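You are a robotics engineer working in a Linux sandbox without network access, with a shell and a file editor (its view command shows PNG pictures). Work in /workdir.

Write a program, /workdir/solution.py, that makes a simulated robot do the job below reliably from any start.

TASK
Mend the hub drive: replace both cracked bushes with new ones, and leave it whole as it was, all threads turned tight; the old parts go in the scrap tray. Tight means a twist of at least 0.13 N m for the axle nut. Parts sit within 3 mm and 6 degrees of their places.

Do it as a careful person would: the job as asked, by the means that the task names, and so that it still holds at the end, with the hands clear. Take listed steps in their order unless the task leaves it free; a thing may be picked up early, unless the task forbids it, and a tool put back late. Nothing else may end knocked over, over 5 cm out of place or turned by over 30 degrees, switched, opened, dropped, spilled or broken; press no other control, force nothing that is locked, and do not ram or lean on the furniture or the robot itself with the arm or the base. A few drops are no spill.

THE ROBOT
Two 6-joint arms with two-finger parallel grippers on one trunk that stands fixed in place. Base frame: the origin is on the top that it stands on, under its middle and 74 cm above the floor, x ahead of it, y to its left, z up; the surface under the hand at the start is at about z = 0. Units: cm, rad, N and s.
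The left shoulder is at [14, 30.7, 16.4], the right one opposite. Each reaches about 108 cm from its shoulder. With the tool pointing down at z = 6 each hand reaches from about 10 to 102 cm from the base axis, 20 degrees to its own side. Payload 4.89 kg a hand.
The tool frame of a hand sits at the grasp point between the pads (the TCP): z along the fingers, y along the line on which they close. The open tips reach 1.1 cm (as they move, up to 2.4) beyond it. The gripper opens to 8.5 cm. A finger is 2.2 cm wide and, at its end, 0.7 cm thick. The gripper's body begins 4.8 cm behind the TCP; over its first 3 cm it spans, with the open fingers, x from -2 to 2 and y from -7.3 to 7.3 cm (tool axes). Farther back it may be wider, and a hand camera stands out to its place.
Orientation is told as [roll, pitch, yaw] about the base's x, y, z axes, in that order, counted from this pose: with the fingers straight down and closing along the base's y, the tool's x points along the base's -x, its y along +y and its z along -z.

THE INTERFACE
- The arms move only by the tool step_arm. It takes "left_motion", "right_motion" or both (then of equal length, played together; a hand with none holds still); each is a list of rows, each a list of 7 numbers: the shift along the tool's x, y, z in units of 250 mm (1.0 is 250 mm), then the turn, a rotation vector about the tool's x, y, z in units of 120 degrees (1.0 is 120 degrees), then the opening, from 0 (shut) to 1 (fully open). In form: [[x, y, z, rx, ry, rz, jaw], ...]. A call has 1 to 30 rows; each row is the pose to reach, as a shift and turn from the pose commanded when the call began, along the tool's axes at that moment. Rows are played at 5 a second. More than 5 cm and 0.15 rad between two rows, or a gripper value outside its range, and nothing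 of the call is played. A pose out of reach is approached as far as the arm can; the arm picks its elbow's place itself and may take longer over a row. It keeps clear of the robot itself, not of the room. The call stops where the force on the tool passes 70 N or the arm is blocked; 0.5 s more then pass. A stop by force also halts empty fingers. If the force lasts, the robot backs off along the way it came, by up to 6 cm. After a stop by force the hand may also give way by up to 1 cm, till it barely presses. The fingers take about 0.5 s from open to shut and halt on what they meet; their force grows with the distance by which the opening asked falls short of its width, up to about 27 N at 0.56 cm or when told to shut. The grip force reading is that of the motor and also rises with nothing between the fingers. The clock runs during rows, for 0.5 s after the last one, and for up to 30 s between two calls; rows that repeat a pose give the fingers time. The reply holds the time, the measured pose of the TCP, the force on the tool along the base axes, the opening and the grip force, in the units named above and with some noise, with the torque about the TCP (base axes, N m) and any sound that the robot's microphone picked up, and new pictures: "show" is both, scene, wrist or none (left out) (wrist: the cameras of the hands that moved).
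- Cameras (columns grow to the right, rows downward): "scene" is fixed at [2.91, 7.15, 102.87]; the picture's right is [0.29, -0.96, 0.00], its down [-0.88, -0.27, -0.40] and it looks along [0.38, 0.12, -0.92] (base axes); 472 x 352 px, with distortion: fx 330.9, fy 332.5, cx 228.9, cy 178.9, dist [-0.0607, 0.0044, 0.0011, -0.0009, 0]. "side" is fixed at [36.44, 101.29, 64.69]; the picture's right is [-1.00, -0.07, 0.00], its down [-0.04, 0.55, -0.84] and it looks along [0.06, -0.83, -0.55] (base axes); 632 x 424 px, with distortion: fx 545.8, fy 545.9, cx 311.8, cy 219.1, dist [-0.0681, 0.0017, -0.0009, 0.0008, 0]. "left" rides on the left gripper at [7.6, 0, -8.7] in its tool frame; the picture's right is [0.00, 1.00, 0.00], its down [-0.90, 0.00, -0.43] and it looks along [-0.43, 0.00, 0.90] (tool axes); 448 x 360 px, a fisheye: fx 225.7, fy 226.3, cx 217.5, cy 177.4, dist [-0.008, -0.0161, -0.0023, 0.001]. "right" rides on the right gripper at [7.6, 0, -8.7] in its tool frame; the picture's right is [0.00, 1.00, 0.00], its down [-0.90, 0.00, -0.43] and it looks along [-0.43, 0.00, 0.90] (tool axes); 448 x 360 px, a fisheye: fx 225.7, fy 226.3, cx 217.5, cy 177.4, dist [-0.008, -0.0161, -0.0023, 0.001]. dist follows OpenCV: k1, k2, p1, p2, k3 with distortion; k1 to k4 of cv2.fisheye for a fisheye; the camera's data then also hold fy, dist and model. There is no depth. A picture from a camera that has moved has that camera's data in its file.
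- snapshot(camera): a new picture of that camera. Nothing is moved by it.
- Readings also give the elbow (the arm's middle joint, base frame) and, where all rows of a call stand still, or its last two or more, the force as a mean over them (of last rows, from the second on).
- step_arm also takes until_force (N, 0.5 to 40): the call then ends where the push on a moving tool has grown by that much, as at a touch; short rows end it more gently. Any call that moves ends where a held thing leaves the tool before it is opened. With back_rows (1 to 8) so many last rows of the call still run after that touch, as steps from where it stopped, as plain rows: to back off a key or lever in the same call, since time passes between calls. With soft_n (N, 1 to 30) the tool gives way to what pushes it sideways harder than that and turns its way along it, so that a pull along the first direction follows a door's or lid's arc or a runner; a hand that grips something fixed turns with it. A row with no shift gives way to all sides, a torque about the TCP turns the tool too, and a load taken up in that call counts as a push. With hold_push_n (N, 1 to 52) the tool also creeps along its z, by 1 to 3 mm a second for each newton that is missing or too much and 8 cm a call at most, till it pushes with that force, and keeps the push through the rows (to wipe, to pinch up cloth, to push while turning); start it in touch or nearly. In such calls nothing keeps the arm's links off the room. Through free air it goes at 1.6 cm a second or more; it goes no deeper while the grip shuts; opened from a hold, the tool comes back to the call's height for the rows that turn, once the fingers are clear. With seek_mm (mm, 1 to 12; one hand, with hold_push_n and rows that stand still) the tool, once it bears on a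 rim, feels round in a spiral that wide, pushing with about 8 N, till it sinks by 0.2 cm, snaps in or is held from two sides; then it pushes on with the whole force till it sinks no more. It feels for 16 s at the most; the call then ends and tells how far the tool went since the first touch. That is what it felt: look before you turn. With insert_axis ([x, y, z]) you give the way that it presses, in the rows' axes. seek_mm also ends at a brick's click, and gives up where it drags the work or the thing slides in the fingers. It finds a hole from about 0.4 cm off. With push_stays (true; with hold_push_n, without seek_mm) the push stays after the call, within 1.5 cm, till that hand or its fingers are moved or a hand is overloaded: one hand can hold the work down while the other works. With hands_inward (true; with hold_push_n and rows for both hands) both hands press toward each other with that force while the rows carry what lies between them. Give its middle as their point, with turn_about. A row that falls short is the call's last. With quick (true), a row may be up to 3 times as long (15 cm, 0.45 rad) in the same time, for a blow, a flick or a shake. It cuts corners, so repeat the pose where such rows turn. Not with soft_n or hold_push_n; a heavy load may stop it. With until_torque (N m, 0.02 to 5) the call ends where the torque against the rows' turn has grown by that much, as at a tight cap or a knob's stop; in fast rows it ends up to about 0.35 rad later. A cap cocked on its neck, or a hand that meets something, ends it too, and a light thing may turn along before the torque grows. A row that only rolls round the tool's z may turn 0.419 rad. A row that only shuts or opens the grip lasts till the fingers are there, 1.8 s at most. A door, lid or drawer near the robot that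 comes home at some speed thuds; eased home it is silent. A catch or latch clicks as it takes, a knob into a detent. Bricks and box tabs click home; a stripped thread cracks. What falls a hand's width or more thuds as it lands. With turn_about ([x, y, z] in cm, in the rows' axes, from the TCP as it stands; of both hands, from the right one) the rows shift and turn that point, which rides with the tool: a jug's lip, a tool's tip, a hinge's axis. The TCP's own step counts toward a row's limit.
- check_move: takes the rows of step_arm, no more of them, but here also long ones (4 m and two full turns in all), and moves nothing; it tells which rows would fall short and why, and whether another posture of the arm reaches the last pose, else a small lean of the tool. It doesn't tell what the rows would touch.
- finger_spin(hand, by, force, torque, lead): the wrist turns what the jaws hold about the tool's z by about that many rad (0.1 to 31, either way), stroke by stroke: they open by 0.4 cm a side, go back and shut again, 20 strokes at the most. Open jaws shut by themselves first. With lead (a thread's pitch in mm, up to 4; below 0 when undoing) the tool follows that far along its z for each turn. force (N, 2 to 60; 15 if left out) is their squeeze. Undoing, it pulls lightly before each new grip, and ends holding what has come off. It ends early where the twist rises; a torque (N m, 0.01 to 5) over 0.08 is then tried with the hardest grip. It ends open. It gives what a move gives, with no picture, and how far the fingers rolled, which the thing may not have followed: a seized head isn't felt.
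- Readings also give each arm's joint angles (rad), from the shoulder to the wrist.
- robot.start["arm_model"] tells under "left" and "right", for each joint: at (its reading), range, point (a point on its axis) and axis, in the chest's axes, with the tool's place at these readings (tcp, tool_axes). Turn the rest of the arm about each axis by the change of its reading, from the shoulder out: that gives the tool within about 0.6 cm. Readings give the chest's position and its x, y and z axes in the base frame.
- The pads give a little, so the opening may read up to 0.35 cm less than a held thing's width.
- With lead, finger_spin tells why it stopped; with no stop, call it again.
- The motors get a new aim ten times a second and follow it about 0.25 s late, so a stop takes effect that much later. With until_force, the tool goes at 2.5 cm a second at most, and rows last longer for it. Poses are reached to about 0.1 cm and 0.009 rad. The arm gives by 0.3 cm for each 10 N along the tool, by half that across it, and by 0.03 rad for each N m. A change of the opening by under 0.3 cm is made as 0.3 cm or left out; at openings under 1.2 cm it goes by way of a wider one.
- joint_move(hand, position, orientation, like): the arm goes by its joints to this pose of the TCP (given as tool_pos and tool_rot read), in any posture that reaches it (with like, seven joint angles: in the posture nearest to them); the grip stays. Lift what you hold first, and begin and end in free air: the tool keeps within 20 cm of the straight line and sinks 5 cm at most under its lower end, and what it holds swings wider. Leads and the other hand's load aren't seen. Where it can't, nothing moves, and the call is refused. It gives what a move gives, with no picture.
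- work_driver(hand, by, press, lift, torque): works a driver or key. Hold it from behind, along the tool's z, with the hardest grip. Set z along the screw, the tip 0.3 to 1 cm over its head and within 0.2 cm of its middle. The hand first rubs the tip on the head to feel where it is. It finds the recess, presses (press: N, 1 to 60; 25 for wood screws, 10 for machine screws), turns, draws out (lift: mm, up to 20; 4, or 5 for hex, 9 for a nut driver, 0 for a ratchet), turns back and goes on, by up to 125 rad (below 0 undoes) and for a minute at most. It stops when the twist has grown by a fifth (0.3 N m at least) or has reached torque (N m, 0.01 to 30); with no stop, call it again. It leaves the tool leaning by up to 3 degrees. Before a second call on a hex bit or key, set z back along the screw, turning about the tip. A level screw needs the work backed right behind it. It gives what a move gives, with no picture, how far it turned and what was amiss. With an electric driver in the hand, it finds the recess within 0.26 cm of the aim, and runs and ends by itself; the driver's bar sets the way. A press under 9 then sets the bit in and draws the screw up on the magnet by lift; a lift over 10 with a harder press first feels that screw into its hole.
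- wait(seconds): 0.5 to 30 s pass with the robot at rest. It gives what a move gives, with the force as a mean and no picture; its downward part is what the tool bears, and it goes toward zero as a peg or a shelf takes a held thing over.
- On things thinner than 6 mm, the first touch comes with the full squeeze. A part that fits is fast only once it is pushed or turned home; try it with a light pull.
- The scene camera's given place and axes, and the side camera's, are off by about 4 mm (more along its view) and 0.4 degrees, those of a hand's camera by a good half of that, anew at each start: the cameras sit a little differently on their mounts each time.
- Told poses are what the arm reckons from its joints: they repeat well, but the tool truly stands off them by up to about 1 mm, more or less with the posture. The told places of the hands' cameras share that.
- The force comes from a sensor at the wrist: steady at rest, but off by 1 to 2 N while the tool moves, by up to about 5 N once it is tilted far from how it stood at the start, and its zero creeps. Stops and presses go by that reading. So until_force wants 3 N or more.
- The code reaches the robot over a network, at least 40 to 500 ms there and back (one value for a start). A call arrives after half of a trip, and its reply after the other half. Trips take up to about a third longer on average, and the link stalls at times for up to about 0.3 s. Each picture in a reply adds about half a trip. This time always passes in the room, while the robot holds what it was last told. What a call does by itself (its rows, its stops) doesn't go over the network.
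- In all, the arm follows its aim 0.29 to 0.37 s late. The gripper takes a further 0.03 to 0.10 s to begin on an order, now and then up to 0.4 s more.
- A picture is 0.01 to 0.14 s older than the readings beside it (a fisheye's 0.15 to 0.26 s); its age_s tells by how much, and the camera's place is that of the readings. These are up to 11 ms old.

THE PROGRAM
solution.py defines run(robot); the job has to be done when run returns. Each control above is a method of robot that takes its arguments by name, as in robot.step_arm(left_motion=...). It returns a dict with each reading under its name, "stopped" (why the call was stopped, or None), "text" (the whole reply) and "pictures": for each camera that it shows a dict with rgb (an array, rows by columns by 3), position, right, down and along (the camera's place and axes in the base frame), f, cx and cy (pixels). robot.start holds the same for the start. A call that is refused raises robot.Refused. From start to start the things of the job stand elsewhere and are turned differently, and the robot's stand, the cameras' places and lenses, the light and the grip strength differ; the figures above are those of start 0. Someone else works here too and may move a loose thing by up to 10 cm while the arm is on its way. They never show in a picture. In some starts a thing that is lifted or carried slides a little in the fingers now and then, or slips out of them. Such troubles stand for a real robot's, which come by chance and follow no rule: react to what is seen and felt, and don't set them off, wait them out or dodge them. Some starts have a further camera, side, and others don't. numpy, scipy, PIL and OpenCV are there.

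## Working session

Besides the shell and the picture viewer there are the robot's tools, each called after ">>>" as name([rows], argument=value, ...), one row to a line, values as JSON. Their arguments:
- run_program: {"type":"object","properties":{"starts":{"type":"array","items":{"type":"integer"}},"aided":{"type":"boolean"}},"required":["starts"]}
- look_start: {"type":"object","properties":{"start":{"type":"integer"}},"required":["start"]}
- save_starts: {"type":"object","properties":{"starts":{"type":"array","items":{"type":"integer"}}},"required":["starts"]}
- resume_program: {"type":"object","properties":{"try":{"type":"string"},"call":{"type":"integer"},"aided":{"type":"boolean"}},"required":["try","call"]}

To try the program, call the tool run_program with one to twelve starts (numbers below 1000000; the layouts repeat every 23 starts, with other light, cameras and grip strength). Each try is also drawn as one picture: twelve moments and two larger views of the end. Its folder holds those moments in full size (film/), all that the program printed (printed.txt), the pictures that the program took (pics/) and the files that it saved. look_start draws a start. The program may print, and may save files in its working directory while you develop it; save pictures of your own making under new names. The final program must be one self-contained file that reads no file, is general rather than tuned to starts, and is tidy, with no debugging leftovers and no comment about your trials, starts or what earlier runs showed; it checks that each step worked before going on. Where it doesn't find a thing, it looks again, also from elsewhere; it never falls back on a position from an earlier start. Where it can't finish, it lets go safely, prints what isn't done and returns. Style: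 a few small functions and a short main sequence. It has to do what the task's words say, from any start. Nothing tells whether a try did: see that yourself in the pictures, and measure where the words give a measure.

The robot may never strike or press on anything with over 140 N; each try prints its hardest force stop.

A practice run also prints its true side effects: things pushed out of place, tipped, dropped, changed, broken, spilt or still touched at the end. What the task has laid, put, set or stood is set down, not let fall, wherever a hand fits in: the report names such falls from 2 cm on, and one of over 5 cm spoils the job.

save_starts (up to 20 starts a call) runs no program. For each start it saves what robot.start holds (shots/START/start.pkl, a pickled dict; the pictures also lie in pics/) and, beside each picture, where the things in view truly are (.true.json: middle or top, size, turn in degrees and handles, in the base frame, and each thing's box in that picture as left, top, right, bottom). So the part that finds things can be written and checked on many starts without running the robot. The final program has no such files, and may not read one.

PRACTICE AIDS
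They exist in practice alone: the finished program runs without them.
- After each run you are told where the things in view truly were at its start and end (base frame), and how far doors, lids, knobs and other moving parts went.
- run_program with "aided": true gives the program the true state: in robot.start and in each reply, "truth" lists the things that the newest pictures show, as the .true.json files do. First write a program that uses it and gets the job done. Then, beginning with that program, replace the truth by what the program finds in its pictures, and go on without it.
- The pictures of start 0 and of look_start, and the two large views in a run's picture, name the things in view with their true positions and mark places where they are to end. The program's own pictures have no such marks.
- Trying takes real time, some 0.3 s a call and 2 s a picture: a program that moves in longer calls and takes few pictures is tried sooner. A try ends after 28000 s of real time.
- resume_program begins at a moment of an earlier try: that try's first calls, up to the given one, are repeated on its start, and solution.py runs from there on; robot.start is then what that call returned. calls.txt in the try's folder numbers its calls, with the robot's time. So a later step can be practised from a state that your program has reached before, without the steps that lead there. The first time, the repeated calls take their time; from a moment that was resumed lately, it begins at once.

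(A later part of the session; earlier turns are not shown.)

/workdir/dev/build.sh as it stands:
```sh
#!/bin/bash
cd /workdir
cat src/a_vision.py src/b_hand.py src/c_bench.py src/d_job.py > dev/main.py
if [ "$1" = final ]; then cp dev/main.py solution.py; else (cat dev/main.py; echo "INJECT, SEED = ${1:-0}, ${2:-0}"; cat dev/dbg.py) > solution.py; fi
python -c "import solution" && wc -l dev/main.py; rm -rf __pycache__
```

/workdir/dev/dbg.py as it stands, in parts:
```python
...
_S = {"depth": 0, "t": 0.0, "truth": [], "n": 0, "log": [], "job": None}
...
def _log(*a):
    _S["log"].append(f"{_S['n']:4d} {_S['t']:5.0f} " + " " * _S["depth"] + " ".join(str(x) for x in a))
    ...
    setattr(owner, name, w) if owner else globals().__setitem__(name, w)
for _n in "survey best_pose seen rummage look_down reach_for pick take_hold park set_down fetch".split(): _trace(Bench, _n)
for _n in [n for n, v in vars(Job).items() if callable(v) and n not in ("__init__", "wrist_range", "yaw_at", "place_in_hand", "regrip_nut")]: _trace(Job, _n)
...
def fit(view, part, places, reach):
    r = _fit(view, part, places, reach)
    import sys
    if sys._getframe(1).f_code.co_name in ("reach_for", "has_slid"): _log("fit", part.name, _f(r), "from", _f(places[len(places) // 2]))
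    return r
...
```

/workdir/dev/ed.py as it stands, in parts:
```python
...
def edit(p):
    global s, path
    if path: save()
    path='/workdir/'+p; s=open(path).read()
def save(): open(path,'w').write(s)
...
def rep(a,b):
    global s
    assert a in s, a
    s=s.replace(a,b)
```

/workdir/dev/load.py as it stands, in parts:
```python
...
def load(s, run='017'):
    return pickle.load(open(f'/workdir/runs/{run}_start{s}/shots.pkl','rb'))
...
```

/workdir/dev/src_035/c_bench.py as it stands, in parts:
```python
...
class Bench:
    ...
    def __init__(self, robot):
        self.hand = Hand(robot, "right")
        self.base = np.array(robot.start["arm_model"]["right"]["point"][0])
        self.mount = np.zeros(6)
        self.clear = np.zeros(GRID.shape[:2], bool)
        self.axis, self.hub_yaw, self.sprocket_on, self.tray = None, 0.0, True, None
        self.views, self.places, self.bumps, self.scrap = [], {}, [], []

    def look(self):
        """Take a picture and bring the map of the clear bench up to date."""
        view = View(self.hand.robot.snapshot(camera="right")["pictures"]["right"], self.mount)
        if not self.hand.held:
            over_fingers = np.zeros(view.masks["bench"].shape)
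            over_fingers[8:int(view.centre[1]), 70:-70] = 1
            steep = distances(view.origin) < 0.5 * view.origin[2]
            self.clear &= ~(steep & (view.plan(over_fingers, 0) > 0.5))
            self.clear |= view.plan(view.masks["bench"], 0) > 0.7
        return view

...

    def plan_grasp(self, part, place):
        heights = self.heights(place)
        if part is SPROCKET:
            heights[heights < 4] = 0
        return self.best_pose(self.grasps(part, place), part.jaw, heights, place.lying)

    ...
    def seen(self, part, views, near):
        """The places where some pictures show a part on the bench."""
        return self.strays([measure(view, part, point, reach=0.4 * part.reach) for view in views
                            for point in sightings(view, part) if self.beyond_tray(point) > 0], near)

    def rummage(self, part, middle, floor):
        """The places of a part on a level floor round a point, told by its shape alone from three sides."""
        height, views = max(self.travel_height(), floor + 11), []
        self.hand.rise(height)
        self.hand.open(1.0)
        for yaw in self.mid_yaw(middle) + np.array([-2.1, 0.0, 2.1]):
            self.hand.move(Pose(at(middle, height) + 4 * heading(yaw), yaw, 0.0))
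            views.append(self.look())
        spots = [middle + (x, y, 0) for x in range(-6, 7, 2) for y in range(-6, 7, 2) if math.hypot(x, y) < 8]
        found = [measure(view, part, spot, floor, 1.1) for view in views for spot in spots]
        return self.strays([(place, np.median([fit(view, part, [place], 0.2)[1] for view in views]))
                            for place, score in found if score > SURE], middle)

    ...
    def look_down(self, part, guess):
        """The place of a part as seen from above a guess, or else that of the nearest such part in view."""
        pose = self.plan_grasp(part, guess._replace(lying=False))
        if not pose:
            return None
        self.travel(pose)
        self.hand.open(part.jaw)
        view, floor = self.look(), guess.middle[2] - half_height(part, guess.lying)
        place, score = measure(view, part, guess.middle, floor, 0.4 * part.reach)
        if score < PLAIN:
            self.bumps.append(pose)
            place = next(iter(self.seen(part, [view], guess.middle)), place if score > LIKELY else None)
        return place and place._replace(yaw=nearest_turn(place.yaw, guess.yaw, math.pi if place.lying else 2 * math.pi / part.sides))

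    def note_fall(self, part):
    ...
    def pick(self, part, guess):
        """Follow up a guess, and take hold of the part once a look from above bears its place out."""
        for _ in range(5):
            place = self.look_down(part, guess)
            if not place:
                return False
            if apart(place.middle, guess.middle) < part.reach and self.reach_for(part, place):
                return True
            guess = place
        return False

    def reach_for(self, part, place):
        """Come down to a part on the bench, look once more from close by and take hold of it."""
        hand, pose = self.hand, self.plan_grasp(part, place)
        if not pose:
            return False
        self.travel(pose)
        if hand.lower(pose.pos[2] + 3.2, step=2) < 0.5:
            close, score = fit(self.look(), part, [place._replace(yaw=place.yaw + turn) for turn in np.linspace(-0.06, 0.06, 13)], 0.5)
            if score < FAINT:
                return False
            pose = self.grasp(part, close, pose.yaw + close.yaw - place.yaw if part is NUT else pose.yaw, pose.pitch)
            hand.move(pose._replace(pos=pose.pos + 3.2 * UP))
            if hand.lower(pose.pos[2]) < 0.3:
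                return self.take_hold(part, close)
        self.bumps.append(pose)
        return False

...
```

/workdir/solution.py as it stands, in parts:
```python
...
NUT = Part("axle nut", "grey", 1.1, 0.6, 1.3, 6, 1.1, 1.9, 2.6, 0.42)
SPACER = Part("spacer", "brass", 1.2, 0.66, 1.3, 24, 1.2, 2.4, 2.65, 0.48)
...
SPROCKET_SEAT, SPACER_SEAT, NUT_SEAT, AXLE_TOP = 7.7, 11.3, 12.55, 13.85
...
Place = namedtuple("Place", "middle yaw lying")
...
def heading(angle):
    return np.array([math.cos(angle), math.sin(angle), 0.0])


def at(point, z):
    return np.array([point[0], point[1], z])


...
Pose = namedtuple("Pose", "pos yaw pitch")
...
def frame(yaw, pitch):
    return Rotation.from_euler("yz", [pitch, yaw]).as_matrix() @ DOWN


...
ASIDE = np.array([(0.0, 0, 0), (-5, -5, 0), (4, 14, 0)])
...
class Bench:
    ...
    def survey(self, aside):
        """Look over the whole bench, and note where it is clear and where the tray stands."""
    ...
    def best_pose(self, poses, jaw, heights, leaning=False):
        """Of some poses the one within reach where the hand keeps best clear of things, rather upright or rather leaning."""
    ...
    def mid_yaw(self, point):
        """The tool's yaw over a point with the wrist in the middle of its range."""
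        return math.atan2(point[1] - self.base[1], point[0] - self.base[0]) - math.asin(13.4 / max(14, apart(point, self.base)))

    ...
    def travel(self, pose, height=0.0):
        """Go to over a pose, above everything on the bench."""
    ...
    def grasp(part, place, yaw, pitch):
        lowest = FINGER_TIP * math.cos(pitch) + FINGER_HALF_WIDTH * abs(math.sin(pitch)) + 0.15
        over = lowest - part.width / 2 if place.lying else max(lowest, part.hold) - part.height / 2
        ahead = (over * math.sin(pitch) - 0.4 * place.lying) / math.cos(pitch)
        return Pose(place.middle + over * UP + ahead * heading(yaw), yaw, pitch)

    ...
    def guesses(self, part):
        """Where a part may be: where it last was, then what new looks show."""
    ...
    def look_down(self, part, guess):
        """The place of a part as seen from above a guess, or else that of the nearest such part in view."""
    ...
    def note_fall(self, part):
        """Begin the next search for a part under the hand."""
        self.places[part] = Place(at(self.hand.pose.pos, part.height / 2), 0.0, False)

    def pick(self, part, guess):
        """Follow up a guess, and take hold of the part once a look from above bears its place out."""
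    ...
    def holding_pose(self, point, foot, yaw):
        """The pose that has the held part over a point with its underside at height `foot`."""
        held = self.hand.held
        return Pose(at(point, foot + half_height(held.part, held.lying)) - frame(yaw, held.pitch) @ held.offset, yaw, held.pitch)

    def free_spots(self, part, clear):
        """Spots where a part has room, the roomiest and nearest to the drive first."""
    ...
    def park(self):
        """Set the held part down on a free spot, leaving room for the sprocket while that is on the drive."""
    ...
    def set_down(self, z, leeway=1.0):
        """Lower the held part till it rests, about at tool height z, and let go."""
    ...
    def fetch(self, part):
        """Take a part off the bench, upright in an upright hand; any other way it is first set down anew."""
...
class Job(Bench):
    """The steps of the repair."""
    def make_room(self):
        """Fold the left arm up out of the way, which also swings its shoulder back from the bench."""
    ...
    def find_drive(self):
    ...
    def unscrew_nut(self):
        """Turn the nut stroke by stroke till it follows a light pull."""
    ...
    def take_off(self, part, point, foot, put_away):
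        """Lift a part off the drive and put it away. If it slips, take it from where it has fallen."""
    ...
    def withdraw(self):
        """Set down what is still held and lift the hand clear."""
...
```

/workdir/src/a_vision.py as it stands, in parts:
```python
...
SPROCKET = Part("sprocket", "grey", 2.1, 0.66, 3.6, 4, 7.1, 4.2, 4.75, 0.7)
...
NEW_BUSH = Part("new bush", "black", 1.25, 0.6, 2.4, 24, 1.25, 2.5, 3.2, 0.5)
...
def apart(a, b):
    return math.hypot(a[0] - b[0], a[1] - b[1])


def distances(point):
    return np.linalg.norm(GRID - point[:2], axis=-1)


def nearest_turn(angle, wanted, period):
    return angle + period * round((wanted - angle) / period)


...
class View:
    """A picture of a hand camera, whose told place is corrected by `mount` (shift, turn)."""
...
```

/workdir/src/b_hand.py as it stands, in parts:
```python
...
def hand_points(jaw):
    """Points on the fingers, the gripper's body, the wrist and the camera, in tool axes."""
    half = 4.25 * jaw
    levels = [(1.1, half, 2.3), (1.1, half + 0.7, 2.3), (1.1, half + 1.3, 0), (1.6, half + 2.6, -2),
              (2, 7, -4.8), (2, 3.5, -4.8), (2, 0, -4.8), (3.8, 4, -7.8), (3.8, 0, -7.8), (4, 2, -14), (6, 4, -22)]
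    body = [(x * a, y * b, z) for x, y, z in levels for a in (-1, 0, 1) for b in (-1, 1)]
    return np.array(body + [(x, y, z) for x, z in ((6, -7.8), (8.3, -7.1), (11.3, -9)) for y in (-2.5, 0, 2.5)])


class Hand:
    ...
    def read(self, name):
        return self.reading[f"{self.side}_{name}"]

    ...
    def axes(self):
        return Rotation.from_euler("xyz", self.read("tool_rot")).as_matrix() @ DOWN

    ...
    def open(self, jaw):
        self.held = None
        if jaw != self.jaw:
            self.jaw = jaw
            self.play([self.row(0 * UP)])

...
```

```bash
cd /workdir && cat dev/mont.py | head -30; python - <<'EOF'
from PIL import Image, ImageDraw
import json
names=['092','099','101','103','105','110','115','131']
W=Image.new('RGB',(448*4,720))
for i,n in enumerate(names):
    im=Image.open(f'runs/036_start206/pics/{n}_right.png').convert('RGB'); ImageDraw.Draw(im).text((5,5),n,fill='yellow')
    W.paste(im,(448*(i%4),360*(i//4)))
    j=json.load(open(f'runs/036_start206/pics/{n}_right.json')); print(n,j['position'],j['along'])
W.save('m1.png')
EOF
```

```text
import sys
from PIL import Image, ImageDraw
out, cols, scale = sys.argv[1], int(sys.argv[2]), float(sys.argv[3])
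fs = sys.argv[4:]
ims = [Image.open(f).convert('RGB') for f in fs]
ims = [i.resize((int(i.width*scale), int(i.height*scale)), Image.LANCZOS) for i in ims]
w = max(i.width for i in ims); h = max(i.height for i in ims)
W = Image.new('RGB', (w*cols, h*((len(ims)+cols-1)//cols)))
for k, i in enumerate(ims):
    ImageDraw.Draw(i).text((3, 3), '/'.join(fs[k].split('/')[-3::2]), fill=(255,255,0))
    W.paste(i, (w*(k%cols), h*(k//cols)))
W.save(out)
092 [47.57, 20.2, 26.03] [-0.4281, 0.002, -0.9038]
099 [31.25, -17.95, 38.5] [0.3386, -0.0023, -0.941]
101 [31.13, 9.91, 38.54] [0.3392, 0.0054, -0.9407]
103 [21.86, 13.96, 39.92] [0.0934, 0.0014, -0.9957]
105 [21.76, -10.02, 39.78] [0.093, 0.0024, -0.9956]
110 [37.8, 11.52, 27.93] [0.1396, 0.0426, -0.9893]
115 [43.7, 10.86, 17.29] [-0.2967, 0.2587, -0.9193]
131 [13.98, -0.76, 26.02] [0.3259, 0.2863, -0.901]
```

View /workdir/m1.png

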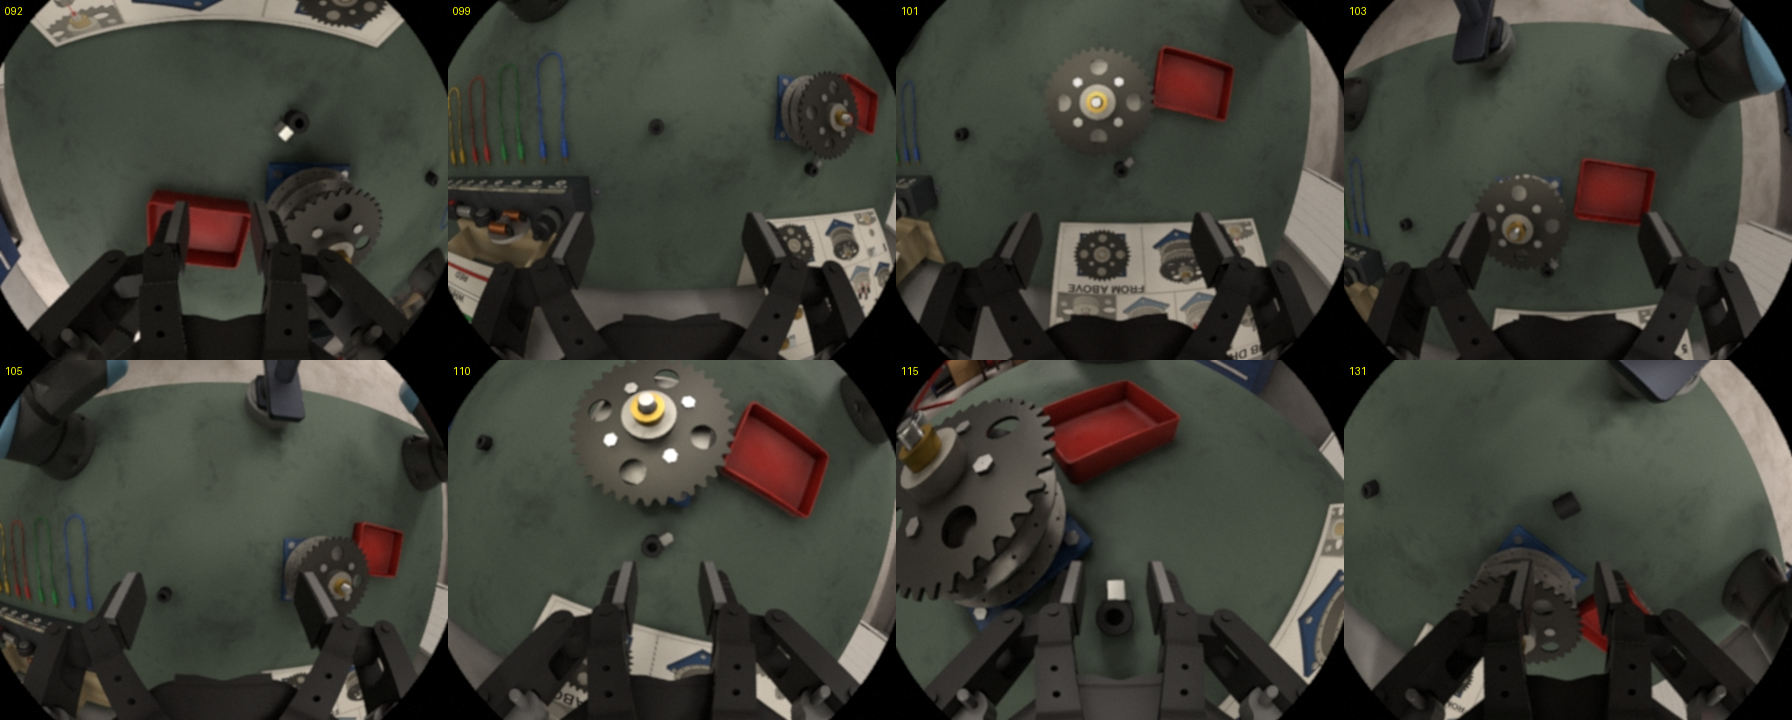

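```bash
cd /workdir && python - <<'EOF'
import glob,re,collections
st=collections.defaultdict(list)
for f in sorted(glob.glob('runs/0[23]*/log.txt')):
    L=open(f).read().split('\n')
    for i,l in enumerate(L):
        m=re.search(r'> take_hold (.*?) Pl\((.*)\)',l)
        if m:
            lying=m.group(2).endswith('True')
            j=i+1; gap=None
            while j<len(L) and '< take_hold' not in L[j]:
                g=re.search(r'gap (-?[\d.]+)',L[j])
                if g and gap is None: gap=float(g.group(1))
                j+=1
            if gap is not None and j<len(L): st[(m.group(1),lying,L[j].split()[-1])].append(gap)
import numpy as np
for k,v in sorted(st.items()):
    v=np.array(v); print(k,len(v),np.round(np.percentile(v,[0,5,50,95,100]),2))
print(sorted(st[('axle nut',True,'True')]))
print(sorted(st[('axle nut',False,'True')])[-12:])
EOF
```

```text
('axle nut', False, 'False') 19 [0.   0.   0.   1.15 1.16]
('axle nut', False, 'True') 300 [1.86 1.87 1.89 1.93 2.16]
('axle nut', True, 'False') 2 [0. 0. 0. 0. 0.]
('axle nut', True, 'True') 23 [2.16 2.16 2.21 2.21 2.21]
('cracked bush', False, 'True') 133 [2.03 2.04 2.11 2.2  2.21]
('new bush', False, 'False') 2 [0. 0. 0. 0. 0.]
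('new bush', False, 'True') 305 [2.04 2.07 2.17 2.28 2.3 ]
('new bush', True, 'True') 69 [2.04 2.07 2.11 2.18 2.73]
('spacer', False, 'True') 276 [2.3  2.31 2.38 2.42 2.42]
('spacer', True, 'True') 16 [2.32 2.32 2.36 2.42 2.42]
('sprocket', False, 'False') 1 [1.22 1.22 1.22 1.22 1.22]
('sprocket', False, 'True') 144 [4.03 4.03 4.12 4.21 4.22]
[2.16, 2.16, 2.16, 2.17, 2.18, 2.18, 2.2, 2.2, 2.2, 2.2, 2.2, 2.21, 2.21, 2.21, 2.21, 2.21, 2.21, 2.21, 2.21, 2.21, 2.21, 2.21, 2.21]
[1.93, 1.93, 1.93, 1.93, 1.94, 1.94, 1.94, 1.94, 1.94, 1.94, 1.94, 2.16]
```

```bash
cd /workdir && PYTHONPATH=dev:$PYTHONPATH python - <<'EOF'
from ed import *
edit('src/b_hand.py')
rep('''    """Points on the fingers, the gripper's body, the wrist and the camera, in tool axes."""
    half = 4.25 * jaw
    levels = [(1.1, half, 2.3), (1.1, half + 0.7, 2.3), (1.1, half + 1.3, 0), (1.6, half + 2.6, -2),
              (2, 7, -4.8), (2, 3.5, -4.8), (2, 0, -4.8), (3.8, 4, -7.8), (3.8, 0, -7.8), (4, 2, -14), (6, 4, -22)]
    body = [(x * a, y * b, z) for x, y, z in levels for a in (-1, 0, 1) for b in (-1, 1)]
    return np.array(body + [(x, y, z) for x, z in ((6, -7.8), (8.3, -7.1), (11.3, -9)) for y in (-2.5, 0, 2.5)])
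''','''    """Points on the fingers, the gripper's body and the wrist, on the camera, and between the pads, in tool axes."""
    half = 4.25 * jaw
    levels = [(1.1, half, 2.3), (1.1, half + 0.7, 2.3), (1.1, half + 1.3, 0), (1.6, half + 2.6, -2),
              (2, 7, -4.8), (2, 3.5, -4.8), (2, 0, -4.8), (3.8, 4, -7.8), (3.8, 0, -7.8), (4, 2, -14), (6, 4, -22)]
    body = [(x * a, y * b, z) for x, y, z in levels for a in (-1, 0, 1) for b in (-1, 1)]
    camera = [(x, y, z) for x, z in ((6, -7.8), (8.3, -7.1), (11.3, -9)) for y in (-2.5, 0, 2.5)]
    return np.array(body + camera + [(x, 0, z) for x in (-1, 0, 1) for z in (2.2, 1.1, 0, -1.1)])
''')
save()
edit('src/c_bench.py')
rep('''        self.views, self.places, self.bumps, self.scrap = [], {}, [], []
''','''        self.view, self.views, self.places, self.bumps, self.scrap = None, [], {}, [], []
''')
rep('''        view = View(self.hand.robot.snapshot(camera="right")["pictures"]["right"], self.mount)
''','''        view = self.view = View(self.hand.robot.snapshot(camera="right")["pictures"]["right"], self.mount)
''')
rep('''    def plan_grasp(self, part, place):
        heights = self.heights(place)
''','''    def plan_grasp(self, part, place, others=()):
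        heights = self.heights(place)
        for other in others:
            heights = np.maximum(heights, NEW_BUSH.height * (distances(other.middle) < NEW_BUSH.radius))
''')
rep('''    def rummage(self, part, middle, floor):
''','''    def neighbours(self, place):
        """The other small parts round a place: those set down, and the new bushes in the latest picture."""
        others = [other for part, other in self.places.items() if part is not SPROCKET]
        others += self.seen(NEW_BUSH, [self.view], place.middle)
        return [other for other in others if apart(other.middle, place.middle) > 1.1]

    def rummage(self, part, middle, floor):
''')
rep('''        hand, pose = self.hand, self.plan_grasp(part, place)
''','''        hand, pose = self.hand, self.plan_grasp(part, place, self.neighbours(place))
''')
rep('''            close, score = fit(self.look(), part, [place._replace(yaw=place.yaw + turn) for turn in np.linspace(-0.06, 0.06, 13)], 0.5)
''','''            trials = [place._replace(yaw=place.yaw + turn) for turn in np.linspace(-0.06, 0.06, 13)]
            close, score = fit(self.look(), part, trials, 0.5)
''')
rep('''        return place and place._replace(yaw=nearest_turn(place.yaw, guess.yaw, math.pi if place.lying else 2 * math.pi / part.sides))
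''','''        if not place:
            return None
        return place._replace(yaw=nearest_turn(place.yaw, guess.yaw, math.pi if place.lying else 2 * math.pi / part.sides))
''')
save()
EOF
sed -i 's/"survey best_pose seen rummage/"survey best_pose neighbours seen rummage/' dev/dbg.py; dev/build.sh
```

```text
1047 dev/main.py
```

>>> run_program(starts=[206])

```text
start 206: the program ran to its end; ended at 600 s after 295 calls; force stops 0; side effects: none; picture: runs/037_start206/film.png
truly, at the start (base frame, cm): new bush middle [35.7, -19.6, 1.2], turned 116.0 degrees; new bush middle [42.6, 11.6, 1.2], turned -155.0 degrees; chain sprocket middle [31.5, 8.0, 9.5], turned -90.0 degrees; axle spacer middle [31.5, 8.0, 11.9], turned -90.0 degrees; axle nut middle [31.5, 8.0, 13.2], turned -90.0 degrees; scrap top [28.0, 23.1, 0.4], turned -98.0 degrees; leaflet middle [64.0, 20.6, 13.3], turned -90.0 degrees; scrap tray middle [28.0, 23.1, 1.8], turned -98.0 degrees
truly, at the end (base frame, cm): new bush middle [34.1, 10.6, 7.9], turned 161.0 degrees; new bush middle [34.1, 5.5, 7.9], turned 160.0 degrees; chain sprocket middle [31.5, 8.0, 9.5], turned -90.0 degrees; axle spacer middle [31.6, 8.0, 11.9], turned -120.0 degrees; axle nut middle [31.5, 8.0, 13.2], turned 51.0 degrees; cracked bush middle [28.3, 25.7, 1.6], turned -139.0 degrees; cracked bush middle [27.6, 20.7, 1.6], turned -64.0 degrees; scrap top [28.0, 23.1, 0.4], turned -98.0 degrees; scrap tray middle [28.0, 23.1, 1.8], turned -98.0 degrees; leaflet middle [64.0, 20.6, 13.3], turned -90.0 degrees
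injected 0 slips 0
```

```bash
cd /workdir && cat dev/h_lawk.py; echo ------; cat dev/h_awk.py
```

```text
# ---- harness: parts lying on their side in awkward spots
def _run(robot):
    job = Job(robot); hand = job.hand; rng = robot.rng
    job.make_room(); job.find_drive(); job.unscrew_nut()
    for part, foot in ((NUT, NUT_SEAT + 0.75), (SPACER, SPACER_SEAT)):
        job.take_off(part, job.axis, foot, job.park)
    if rng.random() < 0.5:
        job.take_off(SPROCKET, job.axis, SPROCKET_SEAT, job.park)
    res = []
    for k in range(5):
        part = (NEW_BUSH, NUT, NEW_BUSH, SPACER, NEW_BUSH)[k]
        try:
            job.survey(ASIDE[0])
            job.grasps = lambda p, pl: [job.grasp(p, pl, pl.yaw + i * math.pi / 3, -0.4) for i in range(-5, 6)]
            ok = any(job.pick(part, g) for g in job.guesses(part))
            del job.grasps
            if not ok: res.append("nopick"); continue
            held = hand.held
            spot = next(job.free_spots(part, job.clear))
            pitch = hand.pose.pitch + 1.35
            poses = [Pose(at(spot, part.width / 2 + 0.3) - frame(y, pitch) @ held.offset, y, pitch) for y in np.arange(-4, 5, 0.26)]
            pose = job.best_pose(poses, part.jaw, job.heights())
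            if not pose: res.append("nopose"); job.park(); continue
            job.travel(pose); job.set_down(pose.pos[2])
            job.places[part] = Place(at(spot, part.height / 2), 0.0, False)
            job.grasps = lambda p, pl: [g for g in Bench.grasps(job, p, pl) if g.pitch == 0]
            ok = any(job.pick(part, g) for g in job.guesses(part))
            del job.grasps
            if not ok: res.append("nopick2"); continue
            clear = job.clear | (distances(hand.pose.pos) < 2.2)
            room = ndimage.distance_transform_edt(np.pad(clear, 1))[1:-1, 1:-1] * CELL - part.reach
            ok = (room > 0.4) & (room < 1.5) & (distances(job.axis) < 26) & (distances(job.base) > 28) & (GRID[..., 0] > 10) & (distances(job.axis) > 8.3)
            ok &= (distances(job.axis) < 12) if rng.random() < 0.4 else ok
            for _ in range(20):
                spot = GRID[ok][rng.integers(ok.sum())]
                y0 = rng.uniform(0, 1.5)
                pose = job.best_pose([job.holding_pose(spot, 0, yaw + y0) for yaw in np.arange(-4.7, 5, math.pi / 2)], part.jaw, job.heights())
                if pose:
                    job.travel(pose)
                    if job.set_down(pose.pos[2]): break
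            job.places[part] = Place(at(spot, part.height / 2) + (*rng.normal(0, 2, 2), 0), 0.0, False)
            job.travel(Pose(job.axis, 0.0, 0.0))
            _log("TEST", part.name, spot); t0 = _S["t"]; b0 = sum("STOP" in l and "until_force': 6" in l for l in _S["log"])
            first = []
            _th = job.take_hold
            job.take_hold = lambda p, pl: (first.append((pl, hand.pose.pitch)), _th(p, pl))[1]
            try:
                job.fetch(part)
            finally:
                del job.take_hold
            res.append(f"{part.name[:3]} {apart(first[0][0].middle, spot):.1f} {''.join(('UL' if abs(t) > 0.05 else 'ul')[p.lying] for p, t in first)} {_S['t'] - t0:.0f}s")
            _log("RESULT", res[-1])
            job.park()
        except (Trouble, Slipped) as e:
            res.append(f"{part.name[:3]} {type(e).__name__}"); _log("RESULT FAIL", e)
            if isinstance(e, Slipped): job.note_fall(part)
            if hand.held: job.park()
    job.withdraw()
    print("; ".join(res))
------

# ---- harness: parts in awkward spots, with a wrong memory of their place
def _run(robot):
    job = Job(robot); hand = job.hand; rng = robot.rng
    job.make_room(); job.find_drive(); job.unscrew_nut()
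    for part, foot in ((NUT, NUT_SEAT + 0.75), (SPACER, SPACER_SEAT)):
        job.take_off(part, job.axis, foot, job.park)
    if rng.random() < 0.4:
        job.take_off(SPROCKET, job.axis, SPROCKET_SEAT, job.park)
    res = []
    for k in range(9):
        part = (NUT, SPACER, NEW_BUSH)[k % 3]
        try:
            job.survey(ASIDE[0])
            job.fetch(part)
            clear = job.clear | (distances(hand.pose.pos) < 2.2)
            room = ndimage.distance_transform_edt(np.pad(clear, 1))[1:-1, 1:-1] * CELL - part.reach
            ok = (room > 0.5) & (room < 1.5) & (distances(job.axis) < 32) & (distances(job.base) > 22) & (GRID[..., 0] > 8) & (distances(job.axis) > 8.3)
            ok &= (distances(job.axis) < 12) if rng.random() < 0.4 else ok
            for _ in range(20):
                spot = GRID[ok][rng.integers(ok.sum())]
                pose = job.best_pose([job.holding_pose(spot, 0, yaw) for yaw in np.arange(-4, 5, math.pi / 12)], part.jaw, job.heights())
                if pose:
                    job.travel(pose)
                    if job.set_down(pose.pos[2]): break
            far = GRID[(room > 2) & (abs(distances(spot) - 8) < 2)]
            wrong = far[rng.integers(len(far))] if len(far) else spot
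            job.places[part] = Place(at(wrong, part.height / 2), 0.0, False)
            job.travel(Pose(job.axis, 0.0, 0.0))
            _log("TEST", part.name, spot, "from axis", round(apart(spot, job.axis), 1)); t0 = _S["t"]
            first = []
            _th = job.take_hold
            job.take_hold = lambda p, pl: (first.append(pl), _th(p, pl))[1]
            try:
                job.fetch(part)
            finally:
                del job.take_hold
            res.append(f"{part.name[:3]} {apart(first[0].middle, spot):.1f} {_S['t'] - t0:.0f}s")
            _log("RESULT", res[-1])
            job.park()
        except (Trouble, Slipped) as e:
            res.append(f"{part.name[:3]} {type(e).__name__}"); _log("RESULT FAIL", e)
            if isinstance(e, Slipped): job.note_fall(part)
            if hand.held: job.park()
    job.withdraw()
    print("; ".join(res))
```

```bash
cd /workdir && cat > dev/h_nb.py <<'EOF'

# ---- harness: a part touching a new bush
def _run(robot):
    job = Job(robot); hand = job.hand; rng = robot.rng
    job.make_room(); job.find_drive(); job.unscrew_nut()
    for part, foot in ((NUT, NUT_SEAT + 0.75), (SPACER, SPACER_SEAT)):
        job.take_off(part, job.axis, foot, job.park)
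    res = []
    for k in range(4):
        part, lie = ((NUT, 1), (NUT, 0), (SPACER, rng.random() < 0.5), (NUT, 1))[k]
        try:
            job.survey(ASIDE[0])
            if lie:
                job.grasps = lambda p, pl: [job.grasp(p, pl, pl.yaw + i * math.pi / 3, -0.4) for i in range(-5, 6)]
                ok = any(job.pick(part, g) for g in job.guesses(part))
                del job.grasps
                if not ok: res.append("nopick"); continue
                held = hand.held
                spot = next(job.free_spots(part, job.clear))
                pitch = hand.pose.pitch + 1.35
                poses = [Pose(at(spot, part.width / 2 + 0.3) - frame(y, pitch) @ held.offset, y, pitch) for y in np.arange(-4, 5, 0.26)]
                pose = job.best_pose(poses, part.jaw, job.heights())
                if not pose: res.append("nopose"); job.park(); continue
                job.travel(pose); job.set_down(pose.pos[2])
                job.places[part] = Place(at(spot, part.height / 2), 0.0, False)
            place = job.look_down(part, job.places.pop(part))
            if not place: res.append("noplace"); continue
            job.places[part] = place
            job.survey(ASIDE[0]); job.fetch(NEW_BUSH)
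            way = place.yaw + rng.choice([0, math.pi, 0.5, -2.7]) if place.lying else rng.uniform(0, 6.28)
            c, s = abs(math.cos(way - place.yaw)), abs(math.sin(way - place.yaw))
            gap = 1.25 + 0.08 + (part.height / 2 * c + part.radius * s * 0.85 if place.lying else part.radius)
            spot = place.middle + gap * heading(way)
            pose = job.holding_pose(spot, 0, nearest_turn(way, job.mid_yaw(spot), math.pi))
            job.travel(pose)
            if not job.set_down(pose.pos[2]): res.append("noset"); job.park(); job.places.pop(NEW_BUSH); continue
            job.places[part] = Place(at(spot, part.height / 2) + (*rng.normal(0, 4, 2), 0), 0.0, False)
            job.travel(Pose(job.axis, 0.0, 0.0))
            _log("TEST", part.name, place, spot); t0 = _S["t"]
            first = []
            _th = job.take_hold
            job.take_hold = lambda p, pl: (first.append((pl, hand.pose.pitch)), _th(p, pl))[1]
            try:
                job.fetch(part)
            finally:
                del job.take_hold
            t1, g = _S["t"], hand.read("finger_gap")
            job.park(); job.survey(ASIDE[0])
            left = job.seen(NEW_BUSH, job.views, spot)
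            res.append(f"{part.name[-3:]} {''.join(('UL' if abs(t) > 0.05 else 'ul')[p.lying] for p, t in first)} {t1 - t0:.0f}s g{g} b{apart(left[0].middle, spot):.1f}")
            _log("RESULT", res[-1])
        except (Trouble, Slipped) as e:
            res.append(f"{part.name[-3:]} {type(e).__name__}"); _log("RESULT FAIL", e)
            if isinstance(e, Slipped): job.note_fall(part)
            if hand.held: job.park()
    job.withdraw()
    print("; ".join(res))
EOF
dev/build.sh && cat dev/h_nb.py >> solution.py
```

```text
1047 dev/main.py
```

>>> run_program(starts=[130,131,132,133], aided=true)

```text
start 130: the program ran to its end; ended at 1154 s after 530 calls; force stops 0; side effects: none; picture: runs/038_start130/film.png
truly, at the start (base frame, cm): new bush middle [33.2, 14.6, 1.2], turned -160.0 degrees; new bush middle [19.8, 0.4, 1.2], turned 127.0 degrees; new bush middle [29.0, 5.6, 7.9], turned -90.0 degrees; chain sprocket middle [31.5, 3.0, 9.5], turned -90.0 degrees; axle spacer middle [31.5, 3.0, 11.9], turned -90.0 degrees; axle nut middle [31.5, 3.0, 13.2], turned -90.0 degrees; cracked bush middle [34.0, 0.5, 7.9], turned -90.0 degrees; scrap top [16.4, 20.3, 0.4], turned -110.0 degrees; leaflet middle [58.7, 3.4, 13.3], turned -96.0 degrees
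truly, at the end (base frame, cm): new bush middle [43.3, 10.0, 1.2], turned -18.0 degrees; new bush middle [25.3, 19.6, 1.2], turned -98.0 degrees; new bush middle [28.9, 5.6, 7.9], turned -90.0 degrees; chain sprocket middle [31.4, 3.0, 9.5], turned -90.0 degrees; axle spacer middle [19.6, 3.0, 0.7], turned -108.0 degrees; axle nut middle [42.7, 3.3, 1.0], turned 173.0 degrees; cracked bush middle [34.0, 0.5, 7.9], turned -90.0 degrees; scrap top [16.4, 20.3, 0.4], turned -110.0 degrees; scrap tray middle [16.4, 20.3, 1.8], turned -110.0 degrees
noset; noset; cer u 24s g2.33 b0.1; nopick
injected 0 slips 0

start 131: the program ran to its end; ended at 575 s after 272 calls; force stops 0; side effects: none; picture: runs/038_start131/film.png
truly, at the start (base frame, cm): new bush middle [20.9, -14.7, 1.2], turned 68.0 degrees; new bush middle [20.6, -6.9, 1.2], turned -125.0 degrees; chain sprocket middle [31.5, 8.0, 9.5], turned -90.0 degrees; axle spacer middle [31.5, 8.0, 11.9], turned -90.0 degrees; axle nut middle [31.5, 8.0, 13.2], turned -90.0 degrees; scrap top [23.0, 22.1, 0.4], turned -85.0 degrees; leaflet middle [56.8, 6.5, 13.3], turned -92.0 degrees
truly, at the end (base frame, cm): new bush middle [19.9, 7.4, 2.5], turned -124.0 degrees; new bush middle [11.4, -3.2, 1.2], turned -129.0 degrees; chain sprocket middle [31.5, 8.0, 9.5], turned -90.0 degrees; axle spacer middle [17.3, -0.1, 0.7], turned -90.0 degrees; axle nut middle [19.8, 7.5, 0.7], turned 146.0 degrees; scrap top [23.0, 22.1, 0.4], turned -85.0 degrees; leaflet middle [56.8, 6.5, 13.3], turned -92.0 degrees; blue lead middle [28.6, -39.0, 0.3]; blue plug middle [39.4, -36.6, 0.7], turned -90.0 degrees; scrap tray middle [23.0, 22.1, 1.8], turned -85.0 degrees; blue plug middle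 [39.4, -41.4, 0.7], turned -90.0 degrees
~~~~~~~~~~~^^^^^^
KeyError: Part(name='axle nut', colour='grey', radius=1.1, bore=0.6, height=1.3, sides=6, reach=1.1, width=1.9, hold=2.6, jaw=0.42)

injected 0 slips 0

start 132: the program ran to its end; ended at 3114 s after 1343 calls; force stops 6, the hardest at 262 N; side effects: rh bush1 is still touched; rh spacer is still touched; pressed on rh hub with the arm or base; picture: runs/038_start132/film.png
truly, at the start (base frame, cm): new bush middle [20.3, -26.7, 1.2], turned -86.0 degrees; new bush middle [23.2, -15.3, 1.2], turned -29.0 degrees; chain sprocket middle [31.5, 3.0, 9.5], turned -90.0 degrees; axle spacer middle [31.5, 3.0, 11.9], turned -90.0 degrees; axle nut middle [31.5, 3.0, 13.2], turned -90.0 degrees; scrap top [16.1, -4.1, 0.4], turned 101.0 degrees; leaflet middle [58.6, 16.7, 13.3], turned -94.0 degrees; blue plug middle [39.4, -41.6, 0.7], turned -90.0 degrees; blue plug middle [39.4, -46.4, 0.7], turned -90.0 degrees; wiring chart middle [64.5, -65.0, 21.8], turned -90.0 degrees
truly, at the end (base frame, cm): new bush middle [20.3, -26.7, 1.2], turned -86.0 degrees; new bush middle [53.9, -31.4, 16.6], turned -49.0 degrees; chain sprocket middle [31.5, 3.0, 9.5], turned -90.0 degrees; axle spacer middle [52.4, -30.4, 16.1], turned -174.0 degrees; axle nut middle [31.2, 14.6, 1.0], turned -141.0 degrees; cracked bush middle [34.0, 5.5, 7.9], turned -89.0 degrees; scrap top [16.1, -4.1, 0.4], turned 101.0 degrees; blue plug middle [39.4, -41.6, 0.7], turned -90.0 degrees; blue plug middle [39.4, -46.4, 0.7], turned -90.0 degrees; green plug middle [39.5, -52.0, 0.7], turned -90.0 degrees; blue lead middle [28.6, -44.0, 0.3]; wiring chart middle [66.7, -65.9, 21.8], turned -91.0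 degrees
n.py", line 501, in travel
    raise Trouble("the hand can't get to where it has to go")
<run_path>.Trouble: the hand can't get to where it has to go

injected 0 slips 0

start 133: the program ran to its end; ended at 1066 s after 549 calls; force stops 0; side effects: none; picture: runs/038_start133/film.png
truly, at the start (base frame, cm): new bush middle [20.9, -11.7, 1.2], turned 105.0 degrees; new bush middle [39.2, -16.3, 1.2], turned 161.0 degrees; chain sprocket middle [31.5, 13.0, 9.5], turned -90.0 degrees; axle spacer middle [31.5, 13.0, 11.9], turned -90.0 degrees; axle nut middle [31.5, 13.0, 13.2], turned -90.0 degrees; scrap top [18.6, 15.8, 0.4], turned -77.0 degrees; leaflet middle [60.1, 6.7, 13.3], turned -101.0 degrees
truly, at the end (base frame, cm): new bush middle [27.9, 26.1, 1.2], turned -86.0 degrees; new bush middle [39.2, -16.3, 1.2], turned 161.0 degrees; chain sprocket middle [31.5, 13.1, 9.5], turned -90.0 degrees; axle spacer middle [36.4, 24.7, 0.7], turned -109.0 degrees; axle nut middle [31.3, 1.6, 1.0], turned -51.0 degrees; scrap top [18.6, 15.8, 0.4], turned -77.0 degrees; scrap tray middle [18.6, 15.8, 1.8], turned -77.0 degrees; leaflet middle [60.9, 6.4, 13.3], turned -103.0 degrees
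noset; nut Lost; cer u 19s g2.39 b0.1; noset
injected 0 slips 0
```

```bash
cd /workdir && grep -n "TEST\|RESULT\|STOP\|Trouble\|Lost" runs/038_start132/log.txt | grep -v "until_force\|until_torque" | cut -c1-230 | head -40
```

```text
326: 193   359 TEST axle nut Place(middle=array([32.33, 14.3 ,  0.95]), yaw=np.float64(0.92), lying=True) [33.53 15.87  0.95]
486: 287   586 ! fetch Lost no axle nut is to be found where it can be taken up
487: 287   586 RESULT FAIL no axle nut is to be found where it can be taken up
653: 371   750 TEST spacer Place(middle=array([33.86, -8.5 ,  1.2 ]), yaw=np.float64(-1.1415926535897931), lying=True) [35.78 -9.93  1.2 ]
816: 467   955 ! fetch Lost no spacer is to be found where it can be taken up
817: 467   955 RESULT FAIL no spacer is to be found where it can be taken up
1159: 674  1420   . r [50.88, -13.78, 18.09] [0.002, 0.852, -0.07] F [-0.2, 1.7, 2.0] Tz 0.23 gap 2.31  STOP stopped in row 16 (right hand): the arm was blocked (hand on something outside); the commanded pose is now the
1191: 694  1469   . r [36.82, 26.83, 3.97] [0.023, 0.854, -1.112] F [-0.8, 1.7, 0.7] Tz -0.04 gap 2.31  STOP stopped in row 2 (right hand): the arm was blocked (hand on something outside); the commanded pose is now the 
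1572: 928  2058   . r [50.76, -32.67, 18.32] [0.004, 0.853, -0.658] F [-0.5, 1.2, 2.0] Tz 0.07 gap 2.31  STOP stopped in row 7 (right hand): the arm was blocked (hand on something outside); the commanded pose is now the 
1576: 932  2073  ! park Trouble the hand can't get to where it has to go
1577: 932  2073 ! fetch Trouble the hand can't get to where it has to go
1578: 932  2073 RESULT FAIL the hand can't get to where it has to go
1582: 934  2074  . r [54.1, -30.03, 18.61] [0.0, 0.822, -0.546] F [-0.4, 1.4, 2.0] Tz 0.1 gap 2.31  STOP stopped in row 2 (right hand): the arm was blocked (hand on something outside); the commanded pose is now the 
2226:1338  3096  . r [35.89, -36.06, 5.28] [0.005, 0.834, -0.862] F [0.0, 1.3, 1.7] Tz 0.06 gap 2.31  STOP stopped in row 1 (right hand): the force on the tool passed its limit at 85 N (the readings are from after the
2227:1339  3097  . r [38.61, -35.55, 7.59] [0.038, 0.768, -0.834] F [6.2, -1.8, -9.4] Tz 0.19 gap 2.31  STOP stopped in row 3 (right hand): the force on the tool passed its limit at 167 N (the readings are from after th
2231:1343  3114 ! park Trouble the hand can't get to where it has to go
2247:    raise Trouble("the hand can't get to where it has to go")
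2248:<run_path>.Trouble: the hand can't get to where it has to go
2265:    raise Trouble("the hand can't get to where it has to go")
2266:<run_path>.Trouble: the hand can't get to where it has to go
```

```bash
cd /workdir && for s in 131 133 130; do echo == $s; grep -n "TEST\|RESULT\|> fetch\|take_hold\|set_down" runs/038_start$s/log.txt | cut -c1-150 | awk '$2>95' | head -44; done
```

```text
== 131
158: 106   212   > take_hold axle nut Pl([37.13 21.07  0.65],3.56,False)
160: 107   213   < take_hold True
167: 110   219 > set_down 2.55
172: 114   231 < set_down True
194: 128   250 > fetch new bush
248: 149   278    > take_hold new bush Pl([ 20.84 -14.76   1.2 ],-0.03,False)
250: 150   279    < take_hold True
255: 152   287 > set_down 3.23
260: 156   299 < set_down True
263: 158   304 TEST axle nut Place(middle=array([31.03, -3.81,  0.95]), yaw=np.float64(1.56), lying=True) [31.01 -5.79  0.95]
264: 158   304 > fetch axle nut
297: 172   328    > take_hold axle nut Pl([30.97 -3.86  0.95],1.47,True)
299: 173   329    < take_hold True
307: 176   335   > set_down 2.39
312: 180   347   < set_down True
443: 262   550 RESULT FAIL no axle nut is to be found where it can be taken up
== 133
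164: 109   217   > take_hold axle nut Pl([43.02 23.    0.65],3.58,False)
166: 110   218   < take_hold True
183: 123   227 > set_down 2.65
188: 127   239 < set_down True
210: 141   259 > fetch new bush
264: 162   287    > take_hold new bush Pl([ 27.11 -14.77   1.2 ],0.06,False)
266: 163   288    < take_hold True
271: 165   294 > set_down 3.18
273: 166   300 < set_down False
279: 169   306  > set_down 3.18
284: 173   318  < set_down True
319: 197   353 > fetch new bush
343: 207   370    > take_hold new bush Pl([34.3   1.29  1.2 ],0.04,False)
345: 208   371    < take_hold True
350: 210   376 > set_down 3.16
355: 214   388 < set_down True
358: 216   392 TEST axle nut Place(middle=array([32.38, 23.92,  0.95]), yaw=np.float64(0.1), lying=True) [34.31 25.25  0.95]
359: 216   392 > fetch axle nut
413: 239   432    > take_hold axle nut Pl([32.39 23.97  0.95],0.15,True)
415: 240   433    < take_hold True
423: 243   440   > set_down 2.41
428: 247   451   < set_down True
658: 372   733 RESULT FAIL no axle nut is to be found where it can be taken up
692: 396   772 > fetch new bush
716: 406   792    > take_hold new bush Pl([40.59 24.31  1.25],1.48,True)
718: 407   794    < take_hold True
727: 411   803   > set_down 2.63
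732: 415   815   < set_down True
764: 428   838    > take_hold new bush Pl([44.36 14.56  1.2 ],4.24,False)
766: 429   839    < take_hold True
774: 432   844   > set_down 3.20
779: 436   856   < set_down True
803: 446   871    > take_hold new bush Pl([27.55 25.3   1.2 ],4.98,False)
805: 447   873    < take_hold True
810: 449   878 > set_down 3.29
815: 453   890 < set_down True
818: 455   895 TEST spacer Place(middle=array([42.54,  1.69,  0.65]), yaw=-0.5235987755982988, lying=False) [42.49  4.22  0.65]
819: 455   895 > fetch spacer
850: 468   914    > take_hold spacer Pl([42.53  1.88  0.65],0.00,False)
852: 469   915    < take_hold True
860: 472   920  > set_down 2.73
865: 476   932  < set_down True
882: 486   948 RESULT cer u 19s g2.39 b0.1
917: 504   976   > take_hold axle nut Pl([43.17 12.91  0.95],0.94,True)
== 130
162: 108   243   > take_hold axle nut Pl([40.76 14.88  0.65],3.59,False)
164: 109   244   < take_hold True
172: 113   255 > set_down 2.60
177: 117   268 < set_down True
199: 131   289 > fetch new bush
223: 141   308    > take_hold new bush Pl([33.19 14.65  1.2 ],0.03,False)
225: 142   309    < take_hold True
231: 145   319 > set_down 3.22
233: 146   325 < set_down False
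239: 149   329  > set_down 3.22
244: 153   342  < set_down True
281: 177   378 > fetch new bush
305: 187   396    > take_hold new bush Pl([19.78  0.43  1.2 ],0.04,False)
307: 188   398    < take_hold True
312: 190   404 > set_down 3.25
314: 191   410 < set_down False
321: 195   420  > set_down 3.25
326: 199   432  < set_down True
361: 223   470 > fetch new bush
385: 233   489    > take_hold new bush Pl([33.23 15.05  1.2 ],0.01,False)
387: 234   491    < take_hold True
393: 237   502 > set_down 3.20
398: 241   514 < set_down True
401: 243   522 TEST spacer Place(middle=array([26.86, 17.63,  0.65]), yaw=-1.0471975511965976, lying=False) [25.33 19.64  0.65]
402: 243   522 > fetch spacer
433: 256   543    > take_hold spacer Pl([26.93 17.51  0.65],-0.04,False)
435: 257   545    < take_hold True
443: 260   551  > set_down 2.72
448: 264   564  < set_down True
465: 274   580 RESULT cer u 24s g2.33 b0.1
```

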